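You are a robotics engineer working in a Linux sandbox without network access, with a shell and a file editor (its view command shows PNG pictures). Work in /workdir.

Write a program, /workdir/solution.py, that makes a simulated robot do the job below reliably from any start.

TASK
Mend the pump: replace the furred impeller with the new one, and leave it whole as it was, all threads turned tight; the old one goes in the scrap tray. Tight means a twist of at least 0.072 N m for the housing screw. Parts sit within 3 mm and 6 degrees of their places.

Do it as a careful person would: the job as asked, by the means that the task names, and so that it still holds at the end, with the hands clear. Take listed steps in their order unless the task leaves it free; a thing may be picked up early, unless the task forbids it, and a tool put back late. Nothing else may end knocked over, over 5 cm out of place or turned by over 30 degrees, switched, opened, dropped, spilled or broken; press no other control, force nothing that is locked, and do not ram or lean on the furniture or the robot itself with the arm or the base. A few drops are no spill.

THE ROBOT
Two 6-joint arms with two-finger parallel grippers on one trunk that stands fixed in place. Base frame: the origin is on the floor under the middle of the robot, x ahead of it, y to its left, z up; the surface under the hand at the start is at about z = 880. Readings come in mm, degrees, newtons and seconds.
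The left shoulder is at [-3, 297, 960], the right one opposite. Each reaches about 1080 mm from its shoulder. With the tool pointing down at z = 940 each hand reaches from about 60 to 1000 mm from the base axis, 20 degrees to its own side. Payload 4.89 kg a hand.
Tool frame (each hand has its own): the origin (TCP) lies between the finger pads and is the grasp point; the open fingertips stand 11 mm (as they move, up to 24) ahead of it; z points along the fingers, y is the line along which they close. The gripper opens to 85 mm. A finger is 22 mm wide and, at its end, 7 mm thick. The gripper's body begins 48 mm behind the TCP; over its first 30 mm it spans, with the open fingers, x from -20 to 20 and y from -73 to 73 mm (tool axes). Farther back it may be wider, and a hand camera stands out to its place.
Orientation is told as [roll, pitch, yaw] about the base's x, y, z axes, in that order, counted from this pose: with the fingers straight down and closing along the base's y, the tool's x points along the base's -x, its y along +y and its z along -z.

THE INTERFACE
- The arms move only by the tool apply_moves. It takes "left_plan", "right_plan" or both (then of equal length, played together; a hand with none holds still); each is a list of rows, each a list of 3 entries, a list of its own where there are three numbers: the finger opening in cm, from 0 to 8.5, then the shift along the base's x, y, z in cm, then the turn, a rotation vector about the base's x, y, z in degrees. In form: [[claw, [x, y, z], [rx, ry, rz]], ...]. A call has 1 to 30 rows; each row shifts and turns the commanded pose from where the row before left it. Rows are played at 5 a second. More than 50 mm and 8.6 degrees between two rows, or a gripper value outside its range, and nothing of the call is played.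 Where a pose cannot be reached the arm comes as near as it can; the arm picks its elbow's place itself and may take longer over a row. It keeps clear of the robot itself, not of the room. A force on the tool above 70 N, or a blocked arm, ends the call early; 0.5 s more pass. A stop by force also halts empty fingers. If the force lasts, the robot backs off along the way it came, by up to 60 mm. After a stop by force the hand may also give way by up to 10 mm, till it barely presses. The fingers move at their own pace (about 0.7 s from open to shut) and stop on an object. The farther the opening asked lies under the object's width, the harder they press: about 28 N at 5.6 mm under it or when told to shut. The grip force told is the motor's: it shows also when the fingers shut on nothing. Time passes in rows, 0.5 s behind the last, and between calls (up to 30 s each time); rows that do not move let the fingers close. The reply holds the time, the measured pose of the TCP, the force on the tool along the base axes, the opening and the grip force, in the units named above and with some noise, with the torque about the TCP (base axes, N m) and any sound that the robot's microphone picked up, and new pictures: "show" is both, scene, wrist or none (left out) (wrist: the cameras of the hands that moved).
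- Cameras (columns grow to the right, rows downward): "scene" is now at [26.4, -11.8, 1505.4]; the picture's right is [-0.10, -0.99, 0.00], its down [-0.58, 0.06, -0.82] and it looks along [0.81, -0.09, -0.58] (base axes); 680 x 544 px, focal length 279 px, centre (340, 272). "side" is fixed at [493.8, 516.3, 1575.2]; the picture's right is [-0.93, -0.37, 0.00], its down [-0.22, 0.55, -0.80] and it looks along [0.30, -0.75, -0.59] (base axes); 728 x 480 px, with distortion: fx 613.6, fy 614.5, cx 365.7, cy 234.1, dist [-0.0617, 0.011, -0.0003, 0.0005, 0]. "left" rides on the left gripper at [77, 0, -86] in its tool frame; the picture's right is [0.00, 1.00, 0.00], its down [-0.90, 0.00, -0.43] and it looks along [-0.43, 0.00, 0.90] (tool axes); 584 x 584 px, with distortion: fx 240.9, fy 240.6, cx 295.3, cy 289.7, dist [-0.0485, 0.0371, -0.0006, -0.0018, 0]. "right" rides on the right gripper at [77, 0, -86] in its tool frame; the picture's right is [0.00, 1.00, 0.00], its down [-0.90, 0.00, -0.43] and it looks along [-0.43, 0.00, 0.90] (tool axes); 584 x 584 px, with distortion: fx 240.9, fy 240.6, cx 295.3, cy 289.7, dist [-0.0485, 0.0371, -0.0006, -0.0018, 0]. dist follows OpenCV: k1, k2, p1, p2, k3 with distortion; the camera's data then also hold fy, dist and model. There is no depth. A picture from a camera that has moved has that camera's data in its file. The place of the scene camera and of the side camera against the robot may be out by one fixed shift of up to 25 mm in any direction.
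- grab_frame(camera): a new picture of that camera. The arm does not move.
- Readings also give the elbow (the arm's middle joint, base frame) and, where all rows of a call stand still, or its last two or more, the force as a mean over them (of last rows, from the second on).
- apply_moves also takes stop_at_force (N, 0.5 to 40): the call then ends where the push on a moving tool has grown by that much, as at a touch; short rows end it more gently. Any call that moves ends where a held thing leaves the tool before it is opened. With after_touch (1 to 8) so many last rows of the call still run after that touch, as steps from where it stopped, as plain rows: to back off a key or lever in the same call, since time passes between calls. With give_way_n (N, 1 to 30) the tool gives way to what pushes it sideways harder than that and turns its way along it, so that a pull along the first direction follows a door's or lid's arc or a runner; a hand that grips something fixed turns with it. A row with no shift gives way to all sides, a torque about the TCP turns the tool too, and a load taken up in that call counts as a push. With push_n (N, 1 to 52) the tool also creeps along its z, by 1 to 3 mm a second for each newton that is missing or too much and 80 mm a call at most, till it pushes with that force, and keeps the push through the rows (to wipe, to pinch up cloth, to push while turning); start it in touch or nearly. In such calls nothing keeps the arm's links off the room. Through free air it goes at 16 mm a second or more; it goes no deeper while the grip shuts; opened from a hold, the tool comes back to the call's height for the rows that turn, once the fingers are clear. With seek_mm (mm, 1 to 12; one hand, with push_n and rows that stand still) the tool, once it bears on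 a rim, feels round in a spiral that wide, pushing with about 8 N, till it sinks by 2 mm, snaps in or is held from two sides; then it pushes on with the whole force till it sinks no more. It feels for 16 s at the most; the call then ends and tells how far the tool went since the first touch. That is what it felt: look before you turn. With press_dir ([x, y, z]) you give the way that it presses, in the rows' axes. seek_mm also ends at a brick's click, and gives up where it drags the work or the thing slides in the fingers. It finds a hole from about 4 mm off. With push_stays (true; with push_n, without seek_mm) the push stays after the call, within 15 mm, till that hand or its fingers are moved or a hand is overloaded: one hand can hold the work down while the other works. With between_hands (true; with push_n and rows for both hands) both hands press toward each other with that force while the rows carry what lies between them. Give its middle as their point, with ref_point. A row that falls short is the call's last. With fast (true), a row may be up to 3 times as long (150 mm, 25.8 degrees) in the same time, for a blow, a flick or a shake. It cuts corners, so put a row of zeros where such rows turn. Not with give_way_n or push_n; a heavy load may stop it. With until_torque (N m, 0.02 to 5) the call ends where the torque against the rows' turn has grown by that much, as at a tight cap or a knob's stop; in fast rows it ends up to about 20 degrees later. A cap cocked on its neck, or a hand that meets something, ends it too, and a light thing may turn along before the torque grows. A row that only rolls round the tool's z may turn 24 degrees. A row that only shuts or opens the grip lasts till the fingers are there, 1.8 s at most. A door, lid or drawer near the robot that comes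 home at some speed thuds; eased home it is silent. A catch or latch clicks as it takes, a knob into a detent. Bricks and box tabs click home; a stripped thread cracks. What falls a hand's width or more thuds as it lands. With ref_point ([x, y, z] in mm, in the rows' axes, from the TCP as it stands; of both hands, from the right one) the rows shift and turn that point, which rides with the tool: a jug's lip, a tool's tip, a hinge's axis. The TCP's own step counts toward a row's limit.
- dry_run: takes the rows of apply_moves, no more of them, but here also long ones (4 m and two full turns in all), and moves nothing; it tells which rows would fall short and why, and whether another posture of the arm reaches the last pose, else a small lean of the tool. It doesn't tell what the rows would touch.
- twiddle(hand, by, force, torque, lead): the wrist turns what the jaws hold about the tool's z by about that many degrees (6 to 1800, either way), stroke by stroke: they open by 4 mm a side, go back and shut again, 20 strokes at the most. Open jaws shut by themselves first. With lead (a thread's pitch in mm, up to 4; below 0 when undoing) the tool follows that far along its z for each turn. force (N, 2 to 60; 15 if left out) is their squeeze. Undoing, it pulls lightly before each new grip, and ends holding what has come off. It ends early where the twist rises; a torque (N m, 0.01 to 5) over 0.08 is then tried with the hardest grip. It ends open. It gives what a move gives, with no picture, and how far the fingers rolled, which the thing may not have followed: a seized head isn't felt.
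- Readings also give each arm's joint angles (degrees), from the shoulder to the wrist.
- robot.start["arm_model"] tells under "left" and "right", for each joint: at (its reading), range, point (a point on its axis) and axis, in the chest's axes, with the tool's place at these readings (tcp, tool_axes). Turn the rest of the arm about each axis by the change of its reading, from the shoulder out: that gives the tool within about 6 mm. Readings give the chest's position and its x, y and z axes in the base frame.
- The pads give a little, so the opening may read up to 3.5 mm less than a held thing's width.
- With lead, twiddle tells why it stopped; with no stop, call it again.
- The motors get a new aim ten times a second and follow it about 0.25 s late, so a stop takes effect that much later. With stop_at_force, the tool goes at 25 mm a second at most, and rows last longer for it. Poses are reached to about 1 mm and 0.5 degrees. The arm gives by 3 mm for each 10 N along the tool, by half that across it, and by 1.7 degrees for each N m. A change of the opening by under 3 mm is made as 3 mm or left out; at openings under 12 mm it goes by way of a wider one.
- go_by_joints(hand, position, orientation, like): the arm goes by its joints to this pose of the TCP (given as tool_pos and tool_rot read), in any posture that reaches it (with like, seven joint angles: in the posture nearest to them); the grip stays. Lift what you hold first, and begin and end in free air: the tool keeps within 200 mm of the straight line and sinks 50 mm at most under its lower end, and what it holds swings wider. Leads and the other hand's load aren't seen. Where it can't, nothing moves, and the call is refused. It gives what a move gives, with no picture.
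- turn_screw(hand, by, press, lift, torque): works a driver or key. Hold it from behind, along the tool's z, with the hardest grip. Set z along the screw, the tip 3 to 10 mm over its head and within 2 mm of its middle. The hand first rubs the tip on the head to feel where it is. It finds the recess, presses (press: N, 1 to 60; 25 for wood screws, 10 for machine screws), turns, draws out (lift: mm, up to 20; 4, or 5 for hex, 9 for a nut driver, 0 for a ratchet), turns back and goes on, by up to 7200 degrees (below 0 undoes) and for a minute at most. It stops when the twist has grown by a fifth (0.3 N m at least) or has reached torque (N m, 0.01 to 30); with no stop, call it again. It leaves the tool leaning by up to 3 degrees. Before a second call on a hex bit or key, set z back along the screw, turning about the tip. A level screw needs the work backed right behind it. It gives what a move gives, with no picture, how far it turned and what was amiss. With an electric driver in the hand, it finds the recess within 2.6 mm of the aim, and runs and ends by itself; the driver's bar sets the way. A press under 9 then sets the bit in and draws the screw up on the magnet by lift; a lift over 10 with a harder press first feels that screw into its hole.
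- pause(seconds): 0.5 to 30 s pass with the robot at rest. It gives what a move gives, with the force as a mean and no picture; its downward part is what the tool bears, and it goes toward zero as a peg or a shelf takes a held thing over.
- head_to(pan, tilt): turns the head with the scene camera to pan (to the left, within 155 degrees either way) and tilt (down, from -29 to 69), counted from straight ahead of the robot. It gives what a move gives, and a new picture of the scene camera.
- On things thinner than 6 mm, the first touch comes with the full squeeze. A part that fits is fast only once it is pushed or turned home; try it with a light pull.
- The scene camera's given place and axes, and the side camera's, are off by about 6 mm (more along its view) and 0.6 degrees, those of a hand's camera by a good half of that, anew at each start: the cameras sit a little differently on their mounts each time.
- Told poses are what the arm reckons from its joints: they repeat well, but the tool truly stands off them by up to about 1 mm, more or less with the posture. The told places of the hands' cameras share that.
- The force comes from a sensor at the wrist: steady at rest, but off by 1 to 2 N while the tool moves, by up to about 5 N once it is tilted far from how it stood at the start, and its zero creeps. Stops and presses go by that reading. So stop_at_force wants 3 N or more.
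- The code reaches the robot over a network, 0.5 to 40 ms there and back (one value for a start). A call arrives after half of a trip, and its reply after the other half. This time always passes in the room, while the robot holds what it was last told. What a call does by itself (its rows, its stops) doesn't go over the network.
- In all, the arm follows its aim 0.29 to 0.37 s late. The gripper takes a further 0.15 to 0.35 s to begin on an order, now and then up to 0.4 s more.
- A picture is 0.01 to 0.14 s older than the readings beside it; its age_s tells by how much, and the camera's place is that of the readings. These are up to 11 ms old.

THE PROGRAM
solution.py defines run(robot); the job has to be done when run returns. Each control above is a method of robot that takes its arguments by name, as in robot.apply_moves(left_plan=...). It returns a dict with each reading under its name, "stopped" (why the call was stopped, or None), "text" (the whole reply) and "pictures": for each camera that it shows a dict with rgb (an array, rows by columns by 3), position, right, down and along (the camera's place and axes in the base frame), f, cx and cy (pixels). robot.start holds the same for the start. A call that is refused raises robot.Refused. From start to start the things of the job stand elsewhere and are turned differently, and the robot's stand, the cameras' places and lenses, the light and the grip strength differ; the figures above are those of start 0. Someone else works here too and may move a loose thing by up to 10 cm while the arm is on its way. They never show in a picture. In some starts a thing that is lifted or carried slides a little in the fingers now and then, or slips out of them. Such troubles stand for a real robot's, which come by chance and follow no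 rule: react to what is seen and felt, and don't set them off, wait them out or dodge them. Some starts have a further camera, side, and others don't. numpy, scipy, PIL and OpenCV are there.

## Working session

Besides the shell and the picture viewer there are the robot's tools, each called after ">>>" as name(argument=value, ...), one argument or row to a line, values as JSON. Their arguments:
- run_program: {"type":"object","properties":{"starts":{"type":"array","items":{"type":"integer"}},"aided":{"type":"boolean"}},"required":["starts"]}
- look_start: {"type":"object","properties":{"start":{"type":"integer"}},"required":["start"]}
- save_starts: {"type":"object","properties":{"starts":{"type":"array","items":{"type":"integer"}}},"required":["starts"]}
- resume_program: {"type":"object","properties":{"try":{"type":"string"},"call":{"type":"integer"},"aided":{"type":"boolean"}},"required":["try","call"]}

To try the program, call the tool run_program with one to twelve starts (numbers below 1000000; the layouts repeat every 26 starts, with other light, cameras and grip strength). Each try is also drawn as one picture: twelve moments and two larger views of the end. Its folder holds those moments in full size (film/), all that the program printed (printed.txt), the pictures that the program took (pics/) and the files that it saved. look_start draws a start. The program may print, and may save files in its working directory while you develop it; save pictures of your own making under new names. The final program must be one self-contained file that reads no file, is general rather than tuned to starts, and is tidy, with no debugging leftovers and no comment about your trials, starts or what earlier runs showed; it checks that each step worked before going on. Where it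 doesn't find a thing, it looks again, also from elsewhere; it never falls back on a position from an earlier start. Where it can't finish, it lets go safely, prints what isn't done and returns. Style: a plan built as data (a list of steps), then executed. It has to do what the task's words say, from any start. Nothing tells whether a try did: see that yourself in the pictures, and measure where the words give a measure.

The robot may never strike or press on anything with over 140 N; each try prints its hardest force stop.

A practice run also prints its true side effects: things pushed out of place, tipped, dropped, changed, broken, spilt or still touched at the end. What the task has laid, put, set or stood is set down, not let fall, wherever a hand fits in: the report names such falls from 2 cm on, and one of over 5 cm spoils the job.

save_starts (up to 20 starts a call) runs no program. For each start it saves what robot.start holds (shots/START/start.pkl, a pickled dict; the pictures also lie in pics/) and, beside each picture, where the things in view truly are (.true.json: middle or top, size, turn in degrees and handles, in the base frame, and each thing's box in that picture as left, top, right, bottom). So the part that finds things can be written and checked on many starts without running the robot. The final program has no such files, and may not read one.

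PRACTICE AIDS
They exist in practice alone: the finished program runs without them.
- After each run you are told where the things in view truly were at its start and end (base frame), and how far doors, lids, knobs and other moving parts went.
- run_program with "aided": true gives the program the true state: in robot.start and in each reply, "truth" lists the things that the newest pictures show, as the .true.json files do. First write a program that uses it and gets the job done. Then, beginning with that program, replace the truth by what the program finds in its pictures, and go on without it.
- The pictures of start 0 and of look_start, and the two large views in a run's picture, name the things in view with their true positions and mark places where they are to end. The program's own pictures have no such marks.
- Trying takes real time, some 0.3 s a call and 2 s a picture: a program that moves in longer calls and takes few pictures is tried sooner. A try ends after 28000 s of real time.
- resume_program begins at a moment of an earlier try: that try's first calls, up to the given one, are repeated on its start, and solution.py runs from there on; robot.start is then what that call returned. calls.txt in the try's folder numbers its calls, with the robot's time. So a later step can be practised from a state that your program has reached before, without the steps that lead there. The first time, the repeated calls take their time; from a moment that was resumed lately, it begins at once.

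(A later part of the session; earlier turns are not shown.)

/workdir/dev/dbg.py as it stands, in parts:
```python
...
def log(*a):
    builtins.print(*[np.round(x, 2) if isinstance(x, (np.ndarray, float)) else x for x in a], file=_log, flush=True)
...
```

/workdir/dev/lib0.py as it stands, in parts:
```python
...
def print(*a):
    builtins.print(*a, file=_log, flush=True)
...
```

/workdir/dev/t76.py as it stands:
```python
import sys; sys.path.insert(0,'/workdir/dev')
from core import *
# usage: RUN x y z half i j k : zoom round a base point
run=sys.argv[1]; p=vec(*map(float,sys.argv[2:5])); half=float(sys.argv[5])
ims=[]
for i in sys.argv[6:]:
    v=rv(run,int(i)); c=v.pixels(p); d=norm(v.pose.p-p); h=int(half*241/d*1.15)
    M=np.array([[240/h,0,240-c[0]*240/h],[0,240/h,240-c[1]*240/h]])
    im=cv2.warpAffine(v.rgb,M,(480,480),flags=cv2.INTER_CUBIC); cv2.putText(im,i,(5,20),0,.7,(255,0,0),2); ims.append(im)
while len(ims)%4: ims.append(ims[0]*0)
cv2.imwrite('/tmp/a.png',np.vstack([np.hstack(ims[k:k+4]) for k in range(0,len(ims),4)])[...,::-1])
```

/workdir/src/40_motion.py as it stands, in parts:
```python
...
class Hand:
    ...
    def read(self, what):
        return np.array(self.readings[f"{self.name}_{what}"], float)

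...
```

>>> run_program(
  starts=[364,365,366,367,368,369,370,371,372,373,374,375],
  aided=true,
)

```text
start 364: the program ran to its end; ended at 1236 s after 597 calls; force stops 0; side effects: none; picture: runs/053_start364/film.png
truly, at the start (base frame, mm): new impeller middle [709.0, -297.0, 901.0], turned 110.0 degrees; pump housing middle [786.0, -120.0, 998.0], turned -90.0 degrees; housing screw middle [795.0, -72.0, 957.0], turned -90.0 degrees; housing screw middle [795.0, -168.0, 957.0], turned -90.0 degrees; drainpump scrap top [825.0, 3.0, 894.0], turned -179.0 degrees; pump motor middle [795.0, -120.0, 934.0], turned -90.0 degrees; cross screwdriver middle [855.0, -295.0, 905.0], turned -90.0 degrees
truly, at the end (base frame, mm): new impeller middle [795.0, -121.0, 969.0], turned 151.0 degrees; pump housing middle [786.0, -120.0, 998.0], turned -90.0 degrees; housing screw middle [795.0, -72.0, 957.0], turned 125.0 degrees; furred impeller middle [825.0, 2.0, 907.0], turned -89.0 degrees; drainpump scrap top [825.0, 3.0, 894.0], turned -179.0 degrees; cross screwdriver middle [856.0, -294.0, 905.0], turned -91.0 degrees; pump motor middle [795.0, -120.0, 934.0], turned -90.0 degrees; drain pump job board middle [805.0, -120.0, 893.0], turned -90.0 degrees; washed stamp middle [950.0, -460.0, 915.0], turned -90.0 degrees
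truly, parts that move: ticket printer power switch turns from 0 (shut) to 24 (open) degrees: -0 at the start, -0 to -0 on the way, -0 at the end; ticket printer print key slides from 0 (shut) to 3 (open) mm: -0 at the start, -0 to -0 on the way, -0 at the end; ticket printer lid turns from 0 (shut) to 95 (open) degrees: -0 at the start, -0 to -0 on the way, -0 at the end; tickets drawer slides from 0 (shut) to 390 (open) mm: 0 at the start, 0 to 0 on the way, 0 at the end
[ WARN:0@947.170] global loadsave.cpp:1063 imwrite_ Unsupported depth image for selected encoder is fallbacked to CV_8U.
Done: the pump has its new impeller and both screws are tight.

start 365: the program ran to its end; ended at 1132 s after 557 calls; force stops 0; side effects: none; picture: runs/053_start365/film.png
truly, at the start (base frame, mm): new impeller middle [710.0, -114.0, 901.0], turned -84.0 degrees; pump housing middle [786.0, 30.0, 998.0], turned -90.0 degrees; housing screw middle [795.0, -18.0, 957.0], turned -90.0 degrees; drainpump scrap top [805.0, 220.0, 894.0], turned -90.0 degrees; scrap tray middle [805.0, 220.0, 904.0], turned -90.0 degrees
truly, at the end (base frame, mm): new impeller middle [796.0, 31.0, 969.0], turned -90.0 degrees; pump housing middle [787.0, 31.0, 998.0], turned -90.0 degrees; housing screw middle [796.0, -17.0, 957.0], turned 85.0 degrees; furred impeller middle [804.0, 220.0, 907.0], turned -61.0 degrees; drainpump scrap top [805.0, 220.0, 894.0], turned -90.0 degrees; scrap tray middle [805.0, 220.0, 904.0], turned -90.0 degrees; cross screwdriver middle [857.0, -144.0, 905.0], turned -91.0 degrees; washed stamp middle [950.0, -310.0, 915.0], turned -90.0 degrees
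truly, parts that move: ticket printer power switch turns from 0 (shut) to 24 (open) degrees: -0 at the start, -0 to -0 on the way, -0 at the end; ticket printer print key slides from 0 (shut) to 3 (open) mm: -0 at the start, -0 to -0 on the way, -0 at the end; ticket printer lid turns from 0 (shut) to 95 (open) degrees: -0 at the start, -0 to -0 on the way, -0 at the end; tickets drawer slides from 0 (shut) to 390 (open) mm: 0 at the start, 0 to 0 on the way, 0 at the end
[ WARN:0@838.645] global loadsave.cpp:1063 imwrite_ Unsupported depth image for selected encoder is fallbacked to CV_8U.
Trying to take off the strainer: the strainer has slipped out of the left hand.
Trying to fit the new impeller: the new impeller has slipped out of the left hand.
Done: the pump has its new impeller and both screws are tight.

start 366: the program ran to its end; ended at 1126 s after 255 calls; force stops 0; side effects: drainpump housing on the floor; picture: runs/053_start366/film.png
truly, at the start (base frame, mm): new impeller middle [708.0, -246.0, 900.0], turned -117.0 degrees; pump housing middle [786.0, -70.0, 998.0], turned -90.0 degrees; housing screw middle [795.0, -22.0, 957.0], turned -90.0 degrees; drainpump scrap top [817.0, 69.0, 894.0], turned -17.0 degrees
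truly, at the end (base frame, mm): new impeller middle [708.0, -246.0, 900.0], turned -117.0 degrees; strainer middle [795.0, -70.0, 981.0], turned -90.0 degrees; pump housing middle [173.0, 429.0, 42.0], turned 54.0 degrees; housing screw middle [683.0, 86.0, 883.0], turned 167.0 degrees; housing screw middle [665.0, -225.0, 883.0], turned -172.0 degrees; furred impeller middle [795.0, -70.0, 969.0], turned -90.0 degrees; drainpump scrap top [817.0, 69.0, 894.0], turned -17.0 degrees; cross screwdriver middle [855.0, -245.0, 905.0], turned -91.0 degrees; pump motor middle [795.0, -70.0, 934.0], turned -90.0 degrees; washed stamp middle [950.0, -410.0, 915.0], turned -90.0 degrees
truly, parts that move: ticket printer power switch turns from 0 (shut) to 24 (open) degrees: -0 at the start, -0 to -0 on the way, -0 at the end; ticket printer print key slides from 0 (shut) to 3 (open) mm: -0 at the start, -0 to -0 on the way, -0 at the end; ticket printer lid turns from 0 (shut) to 95 (open) degrees: -0 at the start, -0 to -0 on the way, -0 at the end; tickets drawer slides from 0 (shut) to 390 (open) mm: 0 at the start, 0 to 0 on the way, 0 at the end
[ WARN:0@946.471] global loadsave.cpp:1063 imwrite_ Unsupported depth image for selected encoder is fallbacked to CV_8U.
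Trying to take off the housing: the housing has slipped out of the right hand.
Trying to take off the housing: the housing is not to be found.
Trying to take off the housing: the housing is not to be found.
Trying to take off the housing: the housing is not to be found.
Trying to take off the housing: the housing is not to be found.
Not done: take off the housing; take off the strainer; put the furred impeller in the scrap tray; fit the new impeller; fit the strainer; fit the housing; put in the left screw; put in the right screw; tighten the left screw; tighten the right screw; put the screwdriver back; clear the hands.

start 367: the program ran to its end; ended at 1340 s after 641 calls; force stops 0; side effects: none; picture: runs/053_start367/film.png
truly, at the start (base frame, mm): new impeller middle [679.0, -21.0, 903.0], turned 174.0 degrees; strainer middle [745.0, 80.0, 981.0], turned -90.0 degrees; pump housing middle [736.0, 80.0, 998.0], turned -90.0 degrees; housing screw middle [745.0, 128.0, 957.0], turned -90.0 degrees; housing screw middle [745.0, 32.0, 957.0], turned -90.0 degrees; drainpump scrap top [755.0, 270.0, 894.0], turned -90.0 degrees; cross screwdriver middle [805.0, -95.0, 905.0], turned -90.0 degrees; scrap tray middle [755.0, 270.0, 904.0], turned -90.0 degrees; pump motor middle [745.0, 80.0, 934.0], turned -90.0 degrees
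truly, at the end (base frame, mm): new impeller middle [745.0, 80.0, 969.0], turned -131.0 degrees; strainer middle [744.0, 80.0, 981.0], turned -135.0 degrees; pump housing middle [736.0, 81.0, 998.0], turned -90.0 degrees; housing screw middle [746.0, 128.0, 957.0], turned 109.0 degrees; housing screw middle [745.0, 32.0, 957.0], turned 179.0 degrees; furred impeller middle [754.0, 270.0, 907.0], turned -61.0 degrees; drainpump scrap top [755.0, 270.0, 894.0], turned -90.0 degrees; scrap tray middle [755.0, 270.0, 904.0], turned -90.0 degrees; pump motor middle [745.0, 80.0, 934.0], turned -90.0 degrees; washed stamp middle [900.0, -260.0, 915.0], turned -90.0 degrees; drain pump job board middle [755.0, 80.0, 893.0], turned -90.0 degrees; cross screwdriver middle [808.0, -96.0, 905.0], turned -91.0 degrees
truly, parts that move: ticket printer power switch turns from 0 (shut) to 24 (open) degrees: -0 at the start, -0 to -0 on the way, -0 at the end; ticket printer print key slides from 0 (shut) to 3 (open) mm: -0 at the start, -0 to -0 on the way, -0 at the end; ticket printer lid turns from 0 (shut) to 95 (open) degrees: -0 at the start, -0 to -0 on the way, -0 at the end; tickets drawer slides from 0 (shut) to 390 (open) mm: 0 at the start, 0 to 0 on the way, 0 at the end
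Trying to take out the left screw: the screwdriver has slipped out of the right hand.
[ WARN:0@891.076] global loadsave.cpp:1063 imwrite_ Unsupported depth image for selected encoder is fallbacked to CV_8U.
Trying to take out the left screw: the screw has slipped out of the left hand.
Trying to take out the right screw: the screw has slipped out of the right hand.
Trying to take off the housing: the housing has slipped out of the left hand.
Trying to fit the new impeller: the new impeller has slipped out of the left hand.
Trying to fit the strainer: the strainer has slipped out of the left hand.
Trying to put in the right screw: the right hand has not got hold.
Trying to put in the right screw: the right hand has not got hold.
Done: the pump has its new impeller and both screws are tight.

start 368: the program ran to its end; ended at 544 s after 233 calls; force stops 0; side effects: none; picture: runs/053_start368/film.png
truly, at the start (base frame, mm): new impeller middle [776.0, -239.0, 903.0], turned 108.0 degrees; pump housing middle [836.0, -120.0, 998.0], turned -90.0 degrees; housing screw middle [845.0, -168.0, 957.0], turned -90.0 degrees; drainpump scrap top [855.0, 70.0, 894.0], turned -90.0 degrees
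truly, at the end (base frame, mm): new impeller middle [776.0, -239.0, 903.0], turned 108.0 degrees; pump housing middle [830.0, -120.0, 1002.0], turned -114.0 degrees; housing screw middle [734.0, 37.0, 883.0], turned 168.0 degrees; housing screw middle [721.0, -277.0, 883.0], turned -178.0 degrees; drainpump scrap top [855.0, 70.0, 894.0], turned -90.0 degrees; cross screwdriver middle [907.0, -294.0, 905.0], turned -90.0 degrees; pump motor middle [846.0, -120.0, 934.0], turned -90.0 degrees; drain pump job board middle [855.0, -120.0, 893.0], turned -90.0 degrees
truly, parts that move: ticket printer power switch turns from 0 (shut) to 24 (open) degrees: -0 at the start, -0 to -0 on the way, -0 at the end; ticket printer print key slides from 0 (shut) to 3 (open) mm: -0 at the start, -0 to -0 on the way, -0 at the end; ticket printer lid turns from 0 (shut) to 95 (open) degrees: -0 at the start, -0 to -0 on the way, -0 at the end; tickets drawer slides from 0 (shut) to 390 (open) mm: 0 at the start, 0 to 0 on the way, 0 at the end
[ WARN:0@954.792] global loadsave.cpp:1063 imwrite_ Unsupported depth image for selected encoder is fallbacked to CV_8U.
Trying to take off the housing: the housing has slipped out of the right hand.
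Trying to take off the housing: the housing does not stand on the table.
Trying to take off the housing: there is no free place for the housing.
Trying to take off the housing: there is no free place for the housing.
Trying to take off the housing: there is no free place for the housing.
Not done: take off the housing; take off the strainer; put the furred impeller in the scrap tray; fit the new impeller; fit the strainer; fit the housing; put in the left screw; put in the right screw; tighten the left screw; tighten the right screw; put the screwdriver back; clear the hands.

start 369: the program ran to its end; ended at 858 s after 250 calls; force stops 0; side effects: none; picture: runs/053_start369/film.png
truly, at the start (base frame, mm): new impeller middle [714.0, -140.0, 902.0], turned 20.0 degrees; pump housing middle [786.0, 30.0, 998.0], turned -90.0 degrees; housing screw middle [795.0, -18.0, 957.0], turned -90.0 degrees; drainpump scrap top [805.0, 220.0, 894.0], turned -90.0 degrees; scrap tray middle [805.0, 220.0, 904.0], turned -90.0 degrees; pump motor middle [795.0, 30.0, 934.0], turned -90.0 degrees
truly, at the end (base frame, mm): new impeller middle [714.0, -140.0, 902.0], turned 20.0 degrees; strainer middle [644.0, 188.0, 903.0], turned -109.0 degrees; pump housing middle [649.0, 90.0, 922.0], turned -90.0 degrees; housing screw middle [673.0, -124.0, 883.0], turned 153.0 degrees; furred impeller middle [796.0, 29.0, 969.0], turned -90.0 degrees; drainpump scrap top [805.0, 220.0, 894.0], turned -90.0 degrees; scrap tray middle [805.0, 220.0, 904.0], turned -90.0 degrees; cross screwdriver middle [852.0, -146.0, 905.0], turned -90.0 degrees; washed stamp middle [950.0, -310.0, 915.0], turned -90.0 degrees
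truly, parts that move: ticket printer lid turns from 0 (shut) to 95 (open) degrees: -0 at the start, -0 to -0 on the way, -0 at the end; ticket printer power switch turns from 0 (shut) to 24 (open) degrees: -0 at the start, -0 to -0 on the way, -0 at the end; ticket printer print key slides from 0 (shut) to 3 (open) mm: -0 at the start, -0 to -0 on the way, -0 at the end; tickets drawer slides from 0 (shut) to 390 (open) mm: 0 at the start, 0 to 0 on the way, 0 at the end
[ WARN:0@865.042] global loadsave.cpp:1063 imwrite_ Unsupported depth image for selected encoder is fallbacked to CV_8U.
Trying to take off the strainer: the strainer has slipped out of the left hand.
Trying to take off the strainer: the strainer is not to be found.
Trying to take off the strainer: the strainer is not to be found.
Trying to take off the strainer: the strainer is not to be found.
Trying to take off the strainer: the strainer is not to be found.
Not done: take off the strainer; put the furred impeller in the scrap tray; fit the new impeller; fit the strainer; fit the housing; put in the left screw; put in the right screw; tighten the left screw; tighten the right screw; put the screwdriver back; clear the hands.

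start 370: the program ran to its end; ended at 1610 s after 986 calls; force stops 0; side effects: none; picture: runs/053_start370/film.png
truly, at the start (base frame, mm): new impeller middle [714.0, -198.0, 902.0], turned -148.0 degrees; strainer middle [795.0, -70.0, 981.0], turned -90.0 degrees; pump housing middle [786.0, -70.0, 998.0], turned -90.0 degrees; housing screw middle [795.0, -22.0, 957.0], turned -90.0 degrees; housing screw middle [795.0, -118.0, 957.0], turned -90.0 degrees; drainpump scrap top [805.0, 120.0, 894.0], turned -90.0 degrees; pump motor middle [795.0, -70.0, 934.0], turned -90.0 degrees
truly, at the end (base frame, mm): new impeller middle [796.0, -70.0, 969.0], turned -148.0 degrees; strainer middle [795.0, -70.0, 981.0], turned -85.0 degrees; pump housing middle [666.0, -256.0, 922.0], turned 90.0 degrees; housing screw middle [790.0, -20.0, 897.0], turned -63.0 degrees; housing screw middle [654.0, -183.0, 883.0], turned 176.0 degrees; furred impeller middle [806.0, 120.0, 907.0], turned 1.0 degrees; drainpump scrap top [805.0, 120.0, 894.0], turned -90.0 degrees; cross screwdriver middle [852.0, -244.0, 905.0], turned -90.0 degrees; scrap tray middle [805.0, 120.0, 904.0], turned -90.0 degrees; pump motor middle [796.0, -70.0, 934.0], turned -90.0 degrees; washed stamp middle [950.0, -410.0, 915.0], turned -90.0 degrees
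truly, parts that move: ticket printer power switch turns from 0 (shut) to 24 (open) degrees: -0 at the start, -0 to -0 on the way, -0 at the end; ticket printer print key slides from 0 (shut) to 3 (open) mm: -0 at the start, -0 to -0 on the way, -0 at the end; ticket printer lid turns from 0 (shut) to 95 (open) degrees: -0 at the start, -0 to -0 on the way, -0 at the end; tickets drawer slides from 0 (shut) to 390 (open) mm: 0 at the start, 0 to 0 on the way, 0 at the end
Trying to undo the left screw: the screwdriver has slipped out of the right hand.
[ WARN:0@983.205] global loadsave.cpp:1063 imwrite_ Unsupported depth image for selected encoder is fallbacked to CV_8U.
Trying to take out the left screw: the screw has slipped out of the left hand.
Trying to take out the right screw: the screw has slipped out of the right hand.
Trying to put the furred impeller in the scrap tray: the furred impeller has slipped out of the right hand.
Trying to put the furred impeller in the scrap tray: the scrap tray is no longer where it was seen.
Trying to fit the housing: the housing has slipped out of the right hand.
Trying to fit the housing: the housing does not go down on its seat.
Trying to fit the housing: the housing does not go down on its seat.
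Trying to fit the housing: the housing does not go down on its seat.
Trying to fit the housing: the housing does not go down on its seat.
Not done: fit the housing; put in the left screw; put in the right screw; tighten the left screw; tighten the right screw; put the screwdriver back; clear the hands.

start 371: the program ran to its end; ended at 1343 s after 334 calls; force stops 0; side effects: drainpump housing on the floor; picture: runs/053_start371/film.png
truly, at the start (base frame, mm): new impeller middle [737.0, -79.0, 903.0], turned 178.0 degrees; strainer middle [745.0, 80.0, 981.0], turned -90.0 degrees; pump housing middle [736.0, 80.0, 998.0], turned -90.0 degrees; housing screw middle [745.0, 128.0, 957.0], turned -90.0 degrees; housing screw middle [745.0, 32.0, 957.0], turned -90.0 degrees; drainpump scrap top [755.0, 270.0, 894.0], turned -90.0 degrees; pump motor middle [745.0, 80.0, 934.0], turned -90.0 degrees; scrap tray middle [755.0, 270.0, 904.0], turned -90.0 degrees; cross screwdriver middle [805.0, -95.0, 905.0], turned -90.0 degrees
truly, at the end (base frame, mm): new impeller middle [745.0, 80.0, 969.0], turned -150.0 degrees; strainer middle [745.0, 80.0, 981.0], turned -90.0 degrees; pump housing middle [291.0, 46.0, 36.0], turned -67.0 degrees; housing screw middle [633.0, 236.0, 883.0], turned 160.0 degrees; housing screw middle [631.0, -76.0, 883.0], turned 155.0 degrees; furred impeller middle [755.0, 270.0, 907.0], turned -62.0 degrees; drainpump scrap top [755.0, 270.0, 894.0], turned -90.0 degrees; scrap tray middle [755.0, 270.0, 904.0], turned -90.0 degrees; pump motor middle [745.0, 80.0, 934.0], turned -90.0 degrees; washed stamp middle [900.0, -260.0, 915.0], turned -90.0 degrees; drain pump job board middle [755.0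, 80.0, 893.0], turned -90.0 degrees; cross screwdriver middle [802.0, -96.0, 905.0], turned -91.0 degrees
truly, parts that move: ticket printer power switch turns from 0 (shut) to 24 (open) degrees: -0 at the start, -0 to -0 on the way, -0 at the end; ticket printer print key slides from 0 (shut) to 3 (open) mm: -0 at the start, -0 to -0 on the way, -0 at the end; ticket printer lid turns from 0 (shut) to 95 (open) degrees: -0 at the start, -0 to -0 on the way, -0 at the end; tickets drawer slides from 0 (shut) to 390 (open) mm: 0 at the start, 0 to 0 on the way, 0 at the end
[ WARN:0@864.201] global loadsave.cpp:1063 imwrite_ Unsupported depth image for selected encoder is fallbacked to CV_8U.
Trying to fit the housing: the housing has slipped out of the left hand.
Trying to fit the housing: the housing is not to be found.
Trying to fit the housing: the housing is not to be found.
Trying to fit the housing: the housing is not to be found.
Trying to fit the housing: the housing is not to be found.
Not done: fit the housing; put in the left screw; put in the right screw; tighten the left screw; tighten the right screw; put the screwdriver back; clear the hands.

start 372: the program ran to its end; ended at 209 s after 74 calls; force stops 0; side effects: none; picture: runs/053_start372/film.png
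truly, at the start (base frame, mm): new impeller middle [753.0, -221.0, 903.0], turned 61.0 degrees; strainer middle [795.0, -70.0, 981.0], turned -90.0 degrees; pump housing middle [786.0, -70.0, 998.0], turned -90.0 degrees; housing screw middle [795.0, -22.0, 957.0], turned -90.0 degrees; housing screw middle [795.0, -118.0, 957.0], turned -90.0 degrees; drainpump scrap top [805.0, 120.0, 894.0], turned -90.0 degrees; scrap tray middle [805.0, 120.0, 904.0], turned -90.0 degrees; pump motor middle [795.0, -70.0, 934.0], turned -90.0 degrees; drain pump job board middle [805.0, -70.0, 893.0], turned -90.0 degrees
truly, at the end (base frame, mm): new impeller middle [753.0, -221.0, 903.0], turned 61.0 degrees; strainer middle [795.0, -70.0, 981.0], turned -90.0 degrees; pump housing middle [786.0, -70.0, 998.0], turned -90.0 degrees; housing screw middle [795.0, -22.0, 957.0], turned -90.0 degrees; housing screw middle [795.0, -118.0, 957.0], turned -90.0 degrees; drainpump scrap top [805.0, 122.0, 894.0], turned -89.0 degrees; scrap tray middle [805.0, 122.0, 904.0], turned -89.0 degrees; pump motor middle [795.0, -70.0, 934.0], turned -90.0 degrees; washed stamp middle [950.0, -410.0, 915.0], turned -90.0 degrees
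truly, parts that move: ticket printer power switch turns from 0 (shut) to 24 (open) degrees: -0 at the start, -0 to -0 on the way, -0 at the end; ticket printer print key slides from 0 (shut) to 3 (open) mm: -0 at the start, -0 to -0 on the way, -0 at the end; ticket printer lid turns from 0 (shut) to 95 (open) degrees: -0 at the start, -0 to -0 on the way, -0 at the end; tickets drawer slides from 0 (shut) to 390 (open) mm: 0 at the start, 0 to 0 on the way, 0 at the end
Trying to undo the left screw: the screwdriver has slipped out of the right hand.
Trying to undo the left screw: no hand can get at the screwdriver.
Trying to undo the left screw: no hand can get at the screwdriver.
Trying to undo the left screw: no hand can get at the screwdriver.
Trying to undo the left screw: no hand can get at the screwdriver.
Not done: undo the left screw; undo the right screw; take out the left screw; take out the right screw; take off the housing; take off the strainer; put the furred impeller in the scrap tray; fit the new impeller; fit the strainer; fit the housing; put in the left screw; put in the right screw; tighten the left screw; tighten the right screw; put the screwdriver back; clear the hands.

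start 373: the program ran to its end; ended at 1261 s after 583 calls; force stops 0; side effects: none; picture: runs/053_start373/film.png
truly, at the start (base frame, mm): new impeller middle [775.0, -150.0, 903.0], turned -90.0 degrees; strainer middle [795.0, -20.0, 981.0], turned -90.0 degrees; pump housing middle [786.0, -20.0, 998.0], turned -90.0 degrees; housing screw middle [795.0, 28.0, 957.0], turned -90.0 degrees; housing screw middle [795.0, -68.0, 957.0], turned -90.0 degrees; drainpump scrap top [841.0, 103.0, 894.0], turned -180.0 degrees; pump motor middle [795.0, -20.0, 934.0], turned -90.0 degrees; scrap tray middle [841.0, 103.0, 904.0], turned -180.0 degrees; drain pump job board middle [805.0, -20.0, 893.0], turned -90.0 degrees
truly, at the end (base frame, mm): new impeller middle [796.0, -20.0, 969.0], turned -87.0 degrees; strainer middle [795.0, -20.0, 981.0], turned -90.0 degrees; pump housing middle [786.0, -19.0, 998.0], turned -91.0 degrees; housing screw middle [795.0, 42.0, 910.0], turned 166.0 degrees; housing screw middle [796.0, 28.0, 962.0], turned -7.0 degrees; furred impeller middle [843.0, 102.0, 907.0], turned -27.0 degrees; drainpump scrap top [841.0, 103.0, 894.0], turned -180.0 degrees; cross screwdriver middle [856.0, -195.0, 905.0], turned -90.0 degrees; washed stamp middle [950.0, -360.0, 915.0], turned -90.0 degrees; scrap tray middle [841.0, 103.0, 904.0], turned -180.0 degrees
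truly, parts that move: ticket printer power switch turns from 0 (shut) to 24 (open) degrees: -0 at the start, -0 to -0 on the way, -0 at the end; ticket printer lid turns from 0 (shut) to 95 (open) degrees: -0 at the start, -0 to -0 on the way, -0 at the end; tickets drawer slides from 0 (shut) to 390 (open) mm: 0 at the start, 0 to 0 on the way, 0 at the end; ticket printer print key slides from 0 (shut) to 3 (open) mm: -0 at the start, -0 to -0 on the way, -0 at the end
Trying to undo the left screw: the screwdriver has slipped out of the right hand.
[ WARN:0@1123.558] global loadsave.cpp:1063 imwrite_ Unsupported depth image for selected encoder is fallbacked to CV_8U.
Trying to take out the left screw: the screw has slipped out of the left hand.
Trying to take off the housing: the housing has slipped out of the right hand.
Trying to put the furred impeller in the scrap tray: the furred impeller has slipped out of the right hand.
Trying to put the furred impeller in the scrap tray: the furred impeller is no longer where it was seen.
Trying to put the furred impeller in the scrap tray: the scrap tray is no longer where it was seen.
Trying to fit the new impeller: the new impeller has slipped out of the right hand.
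Trying to put in the right screw: the screw is not to be found.
Trying to put in the right screw: the screw is not to be found.
Trying to put in the right screw: the screw is not to be found.
Trying to put in the right screw: the right hand fell short of its goal.
Trying to put in the right screw: the right hand fell short of its goal.
Not done: put in the right screw; tighten the left screw; tighten the right screw; put the screwdriver back; clear the hands.

start 374: the program ran to its end; ended at 1275 s after 594 calls; force stops 0; side effects: none; picture: runs/053_start374/film.png
truly, at the start (base frame, mm): new impeller middle [714.0, -114.0, 902.0], turned -176.0 degrees; pump housing middle [786.0, 30.0, 998.0], turned -90.0 degrees; housing screw middle [795.0, 78.0, 957.0], turned -90.0 degrees; housing screw middle [795.0, -18.0, 957.0], turned -90.0 degrees; drainpump scrap top [805.0, 220.0, 894.0], turned -90.0 degrees; scrap tray middle [805.0, 220.0, 904.0], turned -90.0 degrees; pump motor middle [795.0, 30.0, 934.0], turned -90.0 degrees
truly, at the end (base frame, mm): new impeller middle [796.0, 30.0, 969.0], turned -173.0 degrees; pump housing middle [787.0, 31.0, 998.0], turned -91.0 degrees; housing screw middle [797.0, 78.0, 962.0], turned 129.0 degrees; housing screw middle [796.0, -34.0, 910.0], turned 122.0 degrees; furred impeller middle [806.0, 220.0, 907.0], turned -59.0 degrees; drainpump scrap top [806.0, 220.0, 894.0], turned -90.0 degrees; scrap tray middle [806.0, 220.0, 904.0], turned -90.0 degrees; cross screwdriver middle [853.0, -145.0, 905.0], turned -91.0 degrees; washed stamp middle [950.0, -310.0, 915.0], turned -90.0 degrees
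truly, parts that move: ticket printer power switch turns from 0 (shut) to 24 (open) degrees: -0 at the start, -0 to -0 on the way, -0 at the end; ticket printer print key slides from 0 (shut) to 3 (open) mm: -0 at the start, -0 to -0 on the way, -0 at the end; ticket printer lid turns from 0 (shut) to 95 (open) degrees: -0 at the start, -0 to -0 on the way, -0 at the end; tickets drawer slides from 0 (shut) to 390 (open) mm: 0 at the start, 0 to 0 on the way, 0 at the end
Trying to undo the left screw: the screwdriver has slipped out of the left hand.
[ WARN:0@1044.309] global loadsave.cpp:1063 imwrite_ Unsupported depth image for selected encoder is fallbacked to CV_8U.
Trying to take out the right screw: the screw has slipped out of the right hand.
Trying to put the furred impeller in the scrap tray: the furred impeller has slipped out of the left hand.
Trying to fit the new impeller: the new impeller is no longer where it was seen.
Trying to fit the new impeller: the new impeller has slipped out of the left hand.
Trying to fit the new impeller: the left hand fell short of its goal.
Trying to fit the strainer: the strainer has slipped out of the left hand.
Trying to put in the right screw: the screw is not to be found.
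Trying to put in the right screw: the screw is not to be found.
Trying to put in the right screw: the screw is not to be found.
Trying to put in the right screw: the right hand fell short of its goal.
Trying to put in the right screw: the right hand fell short of its goal.
Not done: put in the right screw; tighten the left screw; tighten the right screw; put the screwdriver back; clear the hands.

start 375: the program ran to its end; ended at 1182 s after 518 calls; force stops 0; side effects: none; picture: runs/053_start375/film.png
truly, at the start (base frame, mm): new impeller middle [846.0, -224.0, 903.0], turned -169.0 degrees; pump housing middle [836.0, -120.0, 998.0], turned -90.0 degrees; housing screw middle [845.0, -168.0, 957.0], turned -90.0 degrees; drainpump scrap top [855.0, 70.0, 894.0], turned -90.0 degrees
truly, at the end (base frame, mm): new impeller middle [846.0, -119.0, 969.0], turned 147.0 degrees; pump housing middle [836.0, -119.0, 998.0], turned -89.0 degrees; housing screw middle [845.0, -71.0, 962.0], turned -54.0 degrees; housing screw middle [851.0, -196.0, 898.0], turned -160.0 degrees; furred impeller middle [857.0, 69.0, 907.0], turned -61.0 degrees; drainpump scrap top [855.0, 70.0, 894.0], turned -90.0 degrees; cross screwdriver middle [905.0, -294.0, 905.0], turned -91.0 degrees; pump motor middle [845.0, -119.0, 934.0], turned -90.0 degrees; drain pump job board middle [855.0, -120.0, 893.0], turned -90.0 degrees
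truly, parts that move: ticket printer power switch turns from 0 (shut) to 24 (open) degrees: -0 at the start, -0 to -0 on the way, -0 at the end; ticket printer print key slides from 0 (shut) to 3 (open) mm: -0 at the start, -0 to -0 on the way, -0 at the end; ticket printer lid turns from 0 (shut) to 95 (open) degrees: -0 at the start, -0 to -0 on the way, -0 at the end; tickets drawer slides from 0 (shut) to 390 (open) mm: 0 at the start, 0 to 0 on the way, 0 at the end
[ WARN:0@971.992] global loadsave.cpp:1063 imwrite_ Unsupported depth image for selected encoder is fallbacked to CV_8U.
Trying to take out the left screw: the screw has slipped out of the left hand.
Trying to take off the housing: the housing has slipped out of the right hand.
Trying to take off the housing: the housing does not stand on the table.
Trying to fit the strainer: the strainer is no longer where it was seen.
Trying to put in the right screw: the screw has slipped out of the right hand.
Trying to put in the right screw: the screw is not to be found.
Trying to put in the right screw: the screw is not to be found.
Trying to put in the right screw: the screw is not to be found.
Trying to put in the right screw: the screw is not to be found.
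Not done: put in the right screw; tighten the left screw; tighten the right screw; put the screwdriver back; clear the hands.
```

```bash
cd /workdir && cat > dev/t82.py <<'E'
import glob,re,sys
for f in sorted(glob.glob('/workdir/runs/%s_start*/log.txt'%sys.argv[1])):
    L=open(f).read().split('\n'); P=None
    for l in L:
        m=re.match(r'board \[(.*?)\]',l)
    for l in L:
        m=re.match(r'    T pump motor \[(.*?)\]',l)
        if m: P=[float(v) for v in m[1].split(',')]; break
    print('==',f.split('/')[-2],P)
    inj=None
    for i,l in enumerate(L):
        if l.startswith('INJECT'): inj=l
        m=re.match(r'TROUBLE the (.*) has slipped out of the (\w+) hand t (\S+)',l)
        if m:
            key={'screwdriver':'screwdriver','housing':'pump housing','screw':'housing screw'}.get(m[1],m[1])
            step=[x for x in L[:i] if x.startswith('STEP')]
            T=[]
            for x in L[i+1:]:
                if not x.startswith('    T'): break
                if key in x:
                    g=re.search(r'\[(.*?)\] (\S+) (\S+)',x); c=[float(v) for v in g[1].split(',')]; T.append(f'({c[0]-P[0]:.0f} {c[1]-P[1]:.0f} {c[2]:.0f}) yaw {g[2]} tilt {g[3]}')
            at=''
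            if inj:
                c=[float(v) for v in re.search(r'\[(.*?)\]',inj)[1].split()]; at=f'from ({c[0]-P[0]:.0f} {c[1]-P[1]:.0f} {c[2]:.0f})'
            print('  ',m[1],m[3],step[-1][5:25],at or 'REAL','->',T); inj=None
        elif l.startswith('TROUBLE'): print('        ',l[8:80])
E
python3 dev/t82.py 053
```

```text
== 053_start364 [795.0, -120.0, 934.0]
== 053_start365 [795.0, 30.0, 934.0]
   strainer 471.9 take off the straine from (-129 215 911) -> ['(-131 214 905) yaw -88.0 tilt 0']
   new impeller 547.8 fit the new impeller from (-81 -143 921) -> ['(-90 -142 900) yaw -85.0 tilt 16']
== 053_start366 [795.0, -70.0, 934.0]
   housing 480.4 take off the housing from (-37 13 1042) -> ['(-622 499 42) yaw 54.0 tilt 0']
         the housing is not to be found t 623.5
         the housing is not to be found t 778.4
         the housing is not to be found t 934.3
         the housing is not to be found t 1101.4
== 053_start367 [745.0, 80.0, 934.0]
   screwdriver 327.7 take out the left sc from (-8 -75 1081) -> ['(-10 -134 940) yaw -88.0 tilt 41']
   screw 406.9 take out the left sc from (-113 150 889) -> ['(-112 155 884) yaw 166.0 tilt 86', '(0 -48 962) yaw 130.0 tilt 0']
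   screw 457.9 take out the right s from (-76 -122 979) -> ['(-111 156 883) yaw 164.0 tilt 78', '(-89 -141 883) yaw -25.0 tilt 78']
   housing 520.9 take off the housing from (-135 59 945) -> ['(-134 63 927) yaw -113.0 tilt 5']
   new impeller 638.3 fit the new impeller from (-66 -101 922) -> ['(-66 -101 903) yaw 169.0 tilt 0']
   strainer 714.1 fit the strainer t 6 from (-70 112 1012) -> ['(-85 126 917) yaw -134.0 tilt 6']
         the right hand has not got hold t 921.9
         the right hand has not got hold t 948.9
== 053_start368 [846.0, -120.0, 934.0]
   housing 499.1 take off the housing from (-5 -2 1041) -> ['(-16 0 1002) yaw -114.0 tilt 5']
         the housing does not stand on the table t 521.1
         there is no free place for the housing t 528.8
         there is no free place for the housing t 535.4
         there is no free place for the housing t 542.1
== 053_start369 [795.0, 30.0, 934.0]
   strainer 466.4 take off the straine from (-81 135 1009) -> ['(-151 158 903) yaw -109.0 tilt 141']
         the strainer is not to be found t 563.0
         the strainer is not to be found t 659.7
         the strainer is not to be found t 751.4
         the strainer is not to be found t 844.5
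== 053_start370 [795.0, -70.0, 934.0]
   screwdriver 81.1 undo the left screw  REAL -> ['(61 -170 906) yaw -90.0 tilt 7']
   screw 444.2 take out the left sc from (1 62 990) -> ['(-6 50 897) yaw -63.0 tilt 78', '(1 -48 962) yaw 162.0 tilt 0']
   screw 495.5 take out the right s from (-126 -151 926) -> ['(-6 50 897) yaw -63.0 tilt 78', '(-141 -113 883) yaw 176.0 tilt 78']
   furred impeller 631.2 put the furred impel from (12 189 925) -> ['(7 184 907) yaw -57.0 tilt 0']
         the scrap tray is no longer where it was seen t 655.7
   housing 818.9 fit the housing t 79 from (-121 48 1045) -> ['(-158 40 922) yaw -84.0 tilt 0']
         the housing does not go down on its seat t 999.9
         the housing does not go down on its seat t 1196.3
         the housing does not go down on its seat t 1390.0
         the housing does not go down on its seat t 1587.2
== 053_start371 [745.0, 80.0, 934.0]
   housing 643.0 fit the housing t 61 from (-78 0 1044) -> ['(-454 -34 36) yaw -67.0 tilt 123']
         the housing is not to be found t 830.9
         the housing is not to be found t 983.7
         the housing is not to be found t 1155.4
         the housing is not to be found t 1318.9
== 053_start372 [795.0, -70.0, 934.0]
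   screwdriver 140.0 undo the left screw  from (-20 73 1103) -> ['(49 111 905) yaw 178.0 tilt 0']
         no hand can get at the screwdriver t 189.4
         no hand can get at the screwdriver t 195.9
         no hand can get at the screwdriver t 202.3
         no hand can get at the screwdriver t 208.7
== 053_start373 [795.0, -20.0, 934.0]
   screwdriver 144.2 undo the left screw  from (-21 35 1178) -> ['(-117 4 895) yaw 85.0 tilt 0']
   screw 526.1 take out the left sc from (-0 62 989) -> ['(0 62 910) yaw 166.0 tilt 0', '(0 -48 962) yaw 172.0 tilt 0']
   housing 606.6 take off the housing REAL -> ['(-137 77 922) yaw -90.0 tilt 0']
   furred impeller 694.0 put the furred impel from (47 122 923) -> ['(47 119 907) yaw -95.0 tilt 0']
         the furred impeller is no longer where it was seen t 709.0
         the scrap tray is no longer where it was seen t 739.8
   new impeller 828.8 fit the new impeller from (-20 -130 925) -> ['(-20 -131 903) yaw -96.0 tilt 0']
         the screw is not to be found t 1119.7
         the screw is not to be found t 1168.2
         the screw is not to be found t 1231.0
         the right hand fell short of its goal t 1244.5
         the right hand fell short of its goal t 1251.3
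== 053_start374 [795.0, 30.0, 934.0]
   screwdriver 118.9 undo the left screw  from (1 48 1181) -> ['(23 44 1062) yaw -167.0 tilt 85']
   screw 533.0 take out the right s from (1 -64 990) -> ['(-112 154 883) yaw 157.0 tilt 78', '(0 -65 910) yaw 122.0 tilt 0']
   furred impeller 666.6 put the furred impel from (0 -1 993) -> ['(0 -1 969) yaw -99.0 tilt 0']
         the new impeller is no longer where it was seen t 735.3
   new impeller 787.5 fit the new impeller from (0 -1 1003) -> ['(0 0 969) yaw -144.0 tilt 0']
         the left hand fell short of its goal t 874.9
   strainer 946.9 fit the strainer t 9 from (1 -1 991) -> ['(1 -1 981) yaw -93.0 tilt 0']
         the screw is not to be found t 1154.0
         the screw is not to be found t 1202.7
         the screw is not to be found t 1245.5
         the right hand fell short of its goal t 1258.7
         the right hand fell short of its goal t 1265.2
== 053_start375 [846.0, -120.0, 934.0]
   screw 442.2 take out the left sc from (-114 151 925) -> ['(-119 111 883) yaw 168.0 tilt 78', '(0 -48 962) yaw 158.0 tilt 0']
   housing 524.5 take off the housing from (-0 0 1005) -> ['(-19 -1 1003) yaw -83.0 tilt 8']
         the housing does not stand on the table t 547.0
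         the strainer is no longer where it was seen t 723.4
   screw 945.5 put in the right scr from (5 -53 982) -> ['(-1 49 962) yaw -54.0 tilt 0', '(5 -76 898) yaw -160.0 tilt 180']
         the screw is not to be found t 1011.7
         the screw is not to be found t 1060.3
         the screw is not to be found t 1120.4
         the screw is not to be found t 1173.5
```

```bash
cd /workdir && for f in runs/03[5-9]_start*/log.txt runs/04*_start*/log.txt runs/05*_start*/log.txt; do python3 - "$f" <<'E'
import sys,re
f=sys.argv[1]; L=open(f).read().split('\n')
for i,l in enumerate(L):
    if l.startswith('TROUBLE') and 'slipped out' in l and not any(x.startswith('INJECT') for x in L[max(0,i-4):i]):
        g=[x for x in L[:i] if x.startswith('grip t')][-1].split()
        s=[x for x in L[max(0,i-3):i] if 'STOP' in x]
        step=[x for x in L[:i] if x.startswith('STEP')][-1]
        print(f.split('/')[1], l[12:28], '|', step[5:28], '| dt %.1f'%(float(l.split()[-1])-float(g[2])), s[-1].strip()[16:60] if s else '')
E
done
```

```text
035_start100 screwdriver has  | undo the second screw t | dt 65.8 stopped in row 12 (left hand): the held thin
035_start100 screwdriver has  | undo the second screw t | dt 26.3 stopped in row 12 (left hand): the held thin
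035_start105 screwdriver has  | undo the first screw t  | dt 26.2 stopped in row 12 (left hand): the held thin
035_start107 screwdriver has  | undo the second screw t | dt 59.7  stopped in row 12 (left hand): the held thi
035_start108 furred impeller  | put the furred impeller | dt 1.9  stopped in row 8 (right hand): the held thi
035_start109 new impeller has | fit the new impeller t  | dt 4.7 stopped in row 5 (left hand): the held thing
035_start110 screwdriver has  | undo the second screw t | dt 61.8  stopped in row 9 (right hand): the held thi
037_start130 screwdriver has  | take off the housing t  | dt 7.2 stopped in row 10 (left hand): the held thin
040_start201 strainer has sli | take off the strainer t | dt 7.4  stopped in row 20 (right hand): the held th
040_start205 screwdriver has  | undo the first screw t  | dt 3.3 stopped in row 6 (right hand): the held thin
040_start211 housing has slip | fit the housing t 535.4 | dt 6.6 stopped in row 5 (left hand): the held thing
044_start307 screwdriver has  | undo the first screw t  | dt 3.1 stopped in row 6 (right hand): the held thin
047_start214 screwdriver has  | undo the first screw t  | dt 2.6 stopped in row 4 (right hand): the held thin
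047_start216 screwdriver has  | fetch the first screw t | dt 11.1 5 stopped in row 18 (right hand): the held t
047_start220 housing has slip | take off the housing t  | dt 8.3  stopped in row 13 (right hand): the held th
047_start220 screwdriver has  | fetch the second screw  | dt 10.9 9 stopped in row 18 (right hand): the held t
047_start220 screwdriver has  | put the screwdriver bac | dt 10.8 6 stopped in row 18 (right hand): the held t
052_start338 housing has slip | fit the housing t 641.2 | dt 2.4  stopped in row 10 (right hand): the held th
052_start340 screw has slippe | put in the right screw  | dt 4.0  stopped in row 9 (right hand): the held thi
052_start359 new impeller has | fit the new impeller t  | dt 5.1  stopped in row 7 (right hand): the held thi
053_start370 screwdriver has  | undo the left screw t 3 | dt 2.4 stopped in row 4 (right hand): the held thin
053_start373 housing has slip | take off the housing t  | dt 7.9  stopped in row 12 (right hand): the held th
```

```bash
cd /workdir && python3 - <<'E'
from PIL import Image
import glob
for s in (373,):
    print(sorted(glob.glob(f'runs/053_start{s}/film/*'))[-4:])
E
grep -n "pic\|TROUBLE\|STEP" runs/053_start373/log.txt | sed -n '/take out the left/,$p' | awk '{printf "%s ", ($2=="pic"? $3 substr($4,1,1): "\n" $0 "\n")}' | cut -c1-200 | tail -50
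```

```text
['runs/053_start373/film/08_875s.png', 'runs/053_start373/film/09_1078s.png', 'runs/053_start373/film/10_1230s.png', 'runs/053_start373/film/11_1261s.png']
332:STEP take off the housing t 616.4
 56r 
340:STEP take off the strainer t 619.9
 57r 58r 59r 60r 61r 
360:STEP put the furred impeller in the scrap tray t 661.1
 62r 63r 64r 65r 
382:TROUBLE the furred impeller has slipped out of the right hand t 694.0
 
396:STEP put the furred impeller in the scrap tray t 698.3
 66r 67r 68r 
410:TROUBLE the furred impeller is no longer where it was seen t 709.0
 
424:STEP put the furred impeller in the scrap tray t 714.6
 69r 70r 71r 72r 
440:TROUBLE the scrap tray is no longer where it was seen t 739.8
 73r 
459:STEP put the furred impeller in the scrap tray t 757.9
 74r 75r 76r 77r 78r 
486:STEP fit the new impeller t 799.5
 79r 80r 81r 82r 
500:TROUBLE the new impeller has slipped out of the right hand t 828.8
 
517:STEP fit the new impeller t 833.3
 83r 84r 85r 86r 87r 88r 89r 
544:STEP fit the strainer t 879.7
 90r 91r 92r 93r 94r 
567:STEP fit the housing t 919.8
 95r 96r 97r 98r 99r 
611:STEP put in the left screw t 988.2
 100l 101l 102l 103l 104l 105l 106l 
663:STEP put in the right screw t 1078.0
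 107r 108r 109r 110r 111r 112r 113r 114r 115r 116r 
684:TROUBLE the screw is not to be found t 1119.7
 
701:STEP put in the right screw t 1129.5
 117r 118r 119r 120r 121r 122r 123r 124r 125r 126r 
723:TROUBLE the screw is not to be found t 1168.2
 
740:STEP put in the right screw t 1172.7
 127r 128r 129r 130r 131r 132r 133r 134r 135r 136r 137r 138r 
770:TROUBLE the screw is not to be found t 1231.0
 
787:STEP put in the right screw t 1235.5
 
788:TROUBLE the right hand fell short of its goal t 1244.5
 
802:STEP put in the right screw t 1249.4
 
803:TROUBLE the right hand fell short of its goal t 1251.3
 
```

```bash
cd /workdir && for r in 047_start220 047_start216; do grep -B14 -A3 "TROUBLE the screwdriver has slipped" runs/$r/log.txt | grep -v "fit \|pic" | cut -c1-190; echo; done; grep -B8 "^roll" runs/052_start341/log.txt | grep -v "fit \|pic" | cut -c1-190
```

```text
STEP fetch the second screw t 1009.4
      in hand screwdriver jump 0.86 [ 0.86  0.   -0.03] [-0.09 -0.    0.  ] 0.0 pad 2.05 0.61
closing 0.26
grip t 1030.3 left [773.7, 19.1, 1038.0] [-1.5, -45.4, -87.8] F [-2.8, 0.9, 1.8] T [0.07, -0.08, 0.14] op 27.7 42.2 J 67.4 -77.9 
taken [-85.9   -0.     5.96] [118.59  -0.     5.46]
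held left [-85.27  -0.85   6.79] [119.23   0.28   6.81] moved [0.63 0.28 1.35] 0.4
closing 179.85
grip t 1056.0 right [817.4, 7.3, 1088.4] [60.3, -0.4, -0.3] F [-0.6, -0.7, 0.6] T [0.0, -0.12, 0.08] op 33.3 41.9 J 58.2 13.1 
taken [-42.3   -0.     6.04] [162.2    0.     5.31]
roll 0.38
   STOP right 1066.9 stopped in row 18 (right hand): the held thing left the tool; the commanded pose is now the measured one
TROUBLE the screwdriver has slipped out of the right hand t 1066.9
STEP fetch the second screw t 1076.6
      speck 0 [ 667.86 -134.42  894.43] 129.08 1.0
--
STEP put the screwdriver back t 1345.5
      in hand screwdriver jump 0.4 [ 0.4  0.  -0. ] [ 0.1 -0.   0. ] 0.0 pad -0.05 0.5
closing -0.38
grip t 1368.1 left [774.7, 18.1, 1038.5] [0.0, -45.3, -89.8] F [-1.6, 1.0, 1.6] T [0.11, -0.08, 0.1] op 27.7 41.8 J 67.1 -79.0 
taken [-86.03   0.     7.44] [118.46  -0.     5.58]
held left [-85.37  -0.25   8.42] [119.12   0.42   7.04] moved [0.66 0.42 1.46] 0.45
closing -179.93
grip t 1390.8 right [817.5, 7.3, 1088.7] [60.1, 0.1, -0.3] F [-0.3, -0.2, 0.8] T [0.08, -0.08, -0.08] op 33.3 41.8 J 57.8 13.0 
taken [-42.27   0.     6.09] [162.23   0.     5.81]
roll 0.15
   STOP right 1401.6 stopped in row 18 (right hand): the held thing left the tool; the commanded pose is now the measured one
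TROUBLE the screwdriver has slipped out of the right hand t 1401.6
STEP put the screwdriver back t 1411.7
STEP clear the hands t 1411.7

STEP fetch the first screw t 1337.0
      in hand screwdriver jump 0.7 [ 0.59 -0.   -0.  ] [-0.69  0.   -0.01] -0.0 pad 0.72 0.52
closing 0.01
grip t 1356.3 left [776.1, 69.6, 1037.6] [0.1, -45.3, -90.6] F [0.5, -0.6, -1.9] T [-0.13, -0.04, 0.08] op 27.5 37.7 J 69.3 -85.7 
taken [-86.11   0.     5.52] [118.39   0.     5.03]
held left [-86.4   -0.6    7.29] [118.1   -0.48   6.03] moved [-0.29 -0.48  1.  ] 0.57
closing -179.72
grip t 1380.4 right [820.3, 58.1, 1088.4] [60.1, 0.2, -0.7] F [1.7, -1.6, 1.4] T [-0.06, 0.12, 0.11] op 33.3 38.3 J 53.2 20.7 
taken [-41.64   0.     6.64] [162.85   0.     4.91]
roll -0.15
   STOP right 1391.5 stopped in row 18 (right hand): the held thing left the tool; the commanded pose is now the measured one
TROUBLE the screwdriver has slipped out of the right hand t 1391.5
STEP fetch the first screw t 1401.2

    T housing screw [745.0, 128.0, 962.0] 159.0 0 [954.0, 970.0]
    T housing screw [745.0, 32.0, 962.0] 132.0 0 [954.0, 970.0]
STEP take out the left screw t 301.0
      in hand screwdriver jump 0.12 [ 0.06  0.   -0.  ] [-0.12  0.   -0.  ] 0.0 pad 0.63 0.63
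closing 179.99
grip t 318.2 right [725.1, -60.1, 1038.1] [-0.3, -44.3, 90.4] F [-0.9, 0.2, -0.1] T [0.11, -0.11, -0.15] op 27.3 35.3 J 79.6 -83.6 
taken [-85.86  -0.     5.52] [118.64   0.     6.59]
roll 0.03
--
    T housing screw [745.0, 127.0, 957.0] 127.0 0 [949.0, 965.0]
    T housing screw [745.0, 31.0, 957.0] 111.0 0 [949.0, 965.0]
STEP put the screwdriver back t 1084.7
      in hand screwdriver jump 0.05 [-0.01  0.   -0.  ] [-0.05  0.   -0.  ] -0.0 pad 1.62 0.57
closing 179.97
grip t 1102.5 right [725.2, -61.9, 1038.4] [-0.2, -45.0, 90.4] F [-0.7, 0.1, -0.7] T [0.11, -0.16, -0.16] op 27.3 34.9 J 79.9 -84.0 
taken [-85.87   0.     5.97] [118.63   0.     6.69]
roll 0.08
```

```bash
cd /workdir && python3 dev/t76.py 053_start373 795 42 910 45 100 101 102 103 104 105 106 107 108 109 110 111
```

```text
(no output)
```

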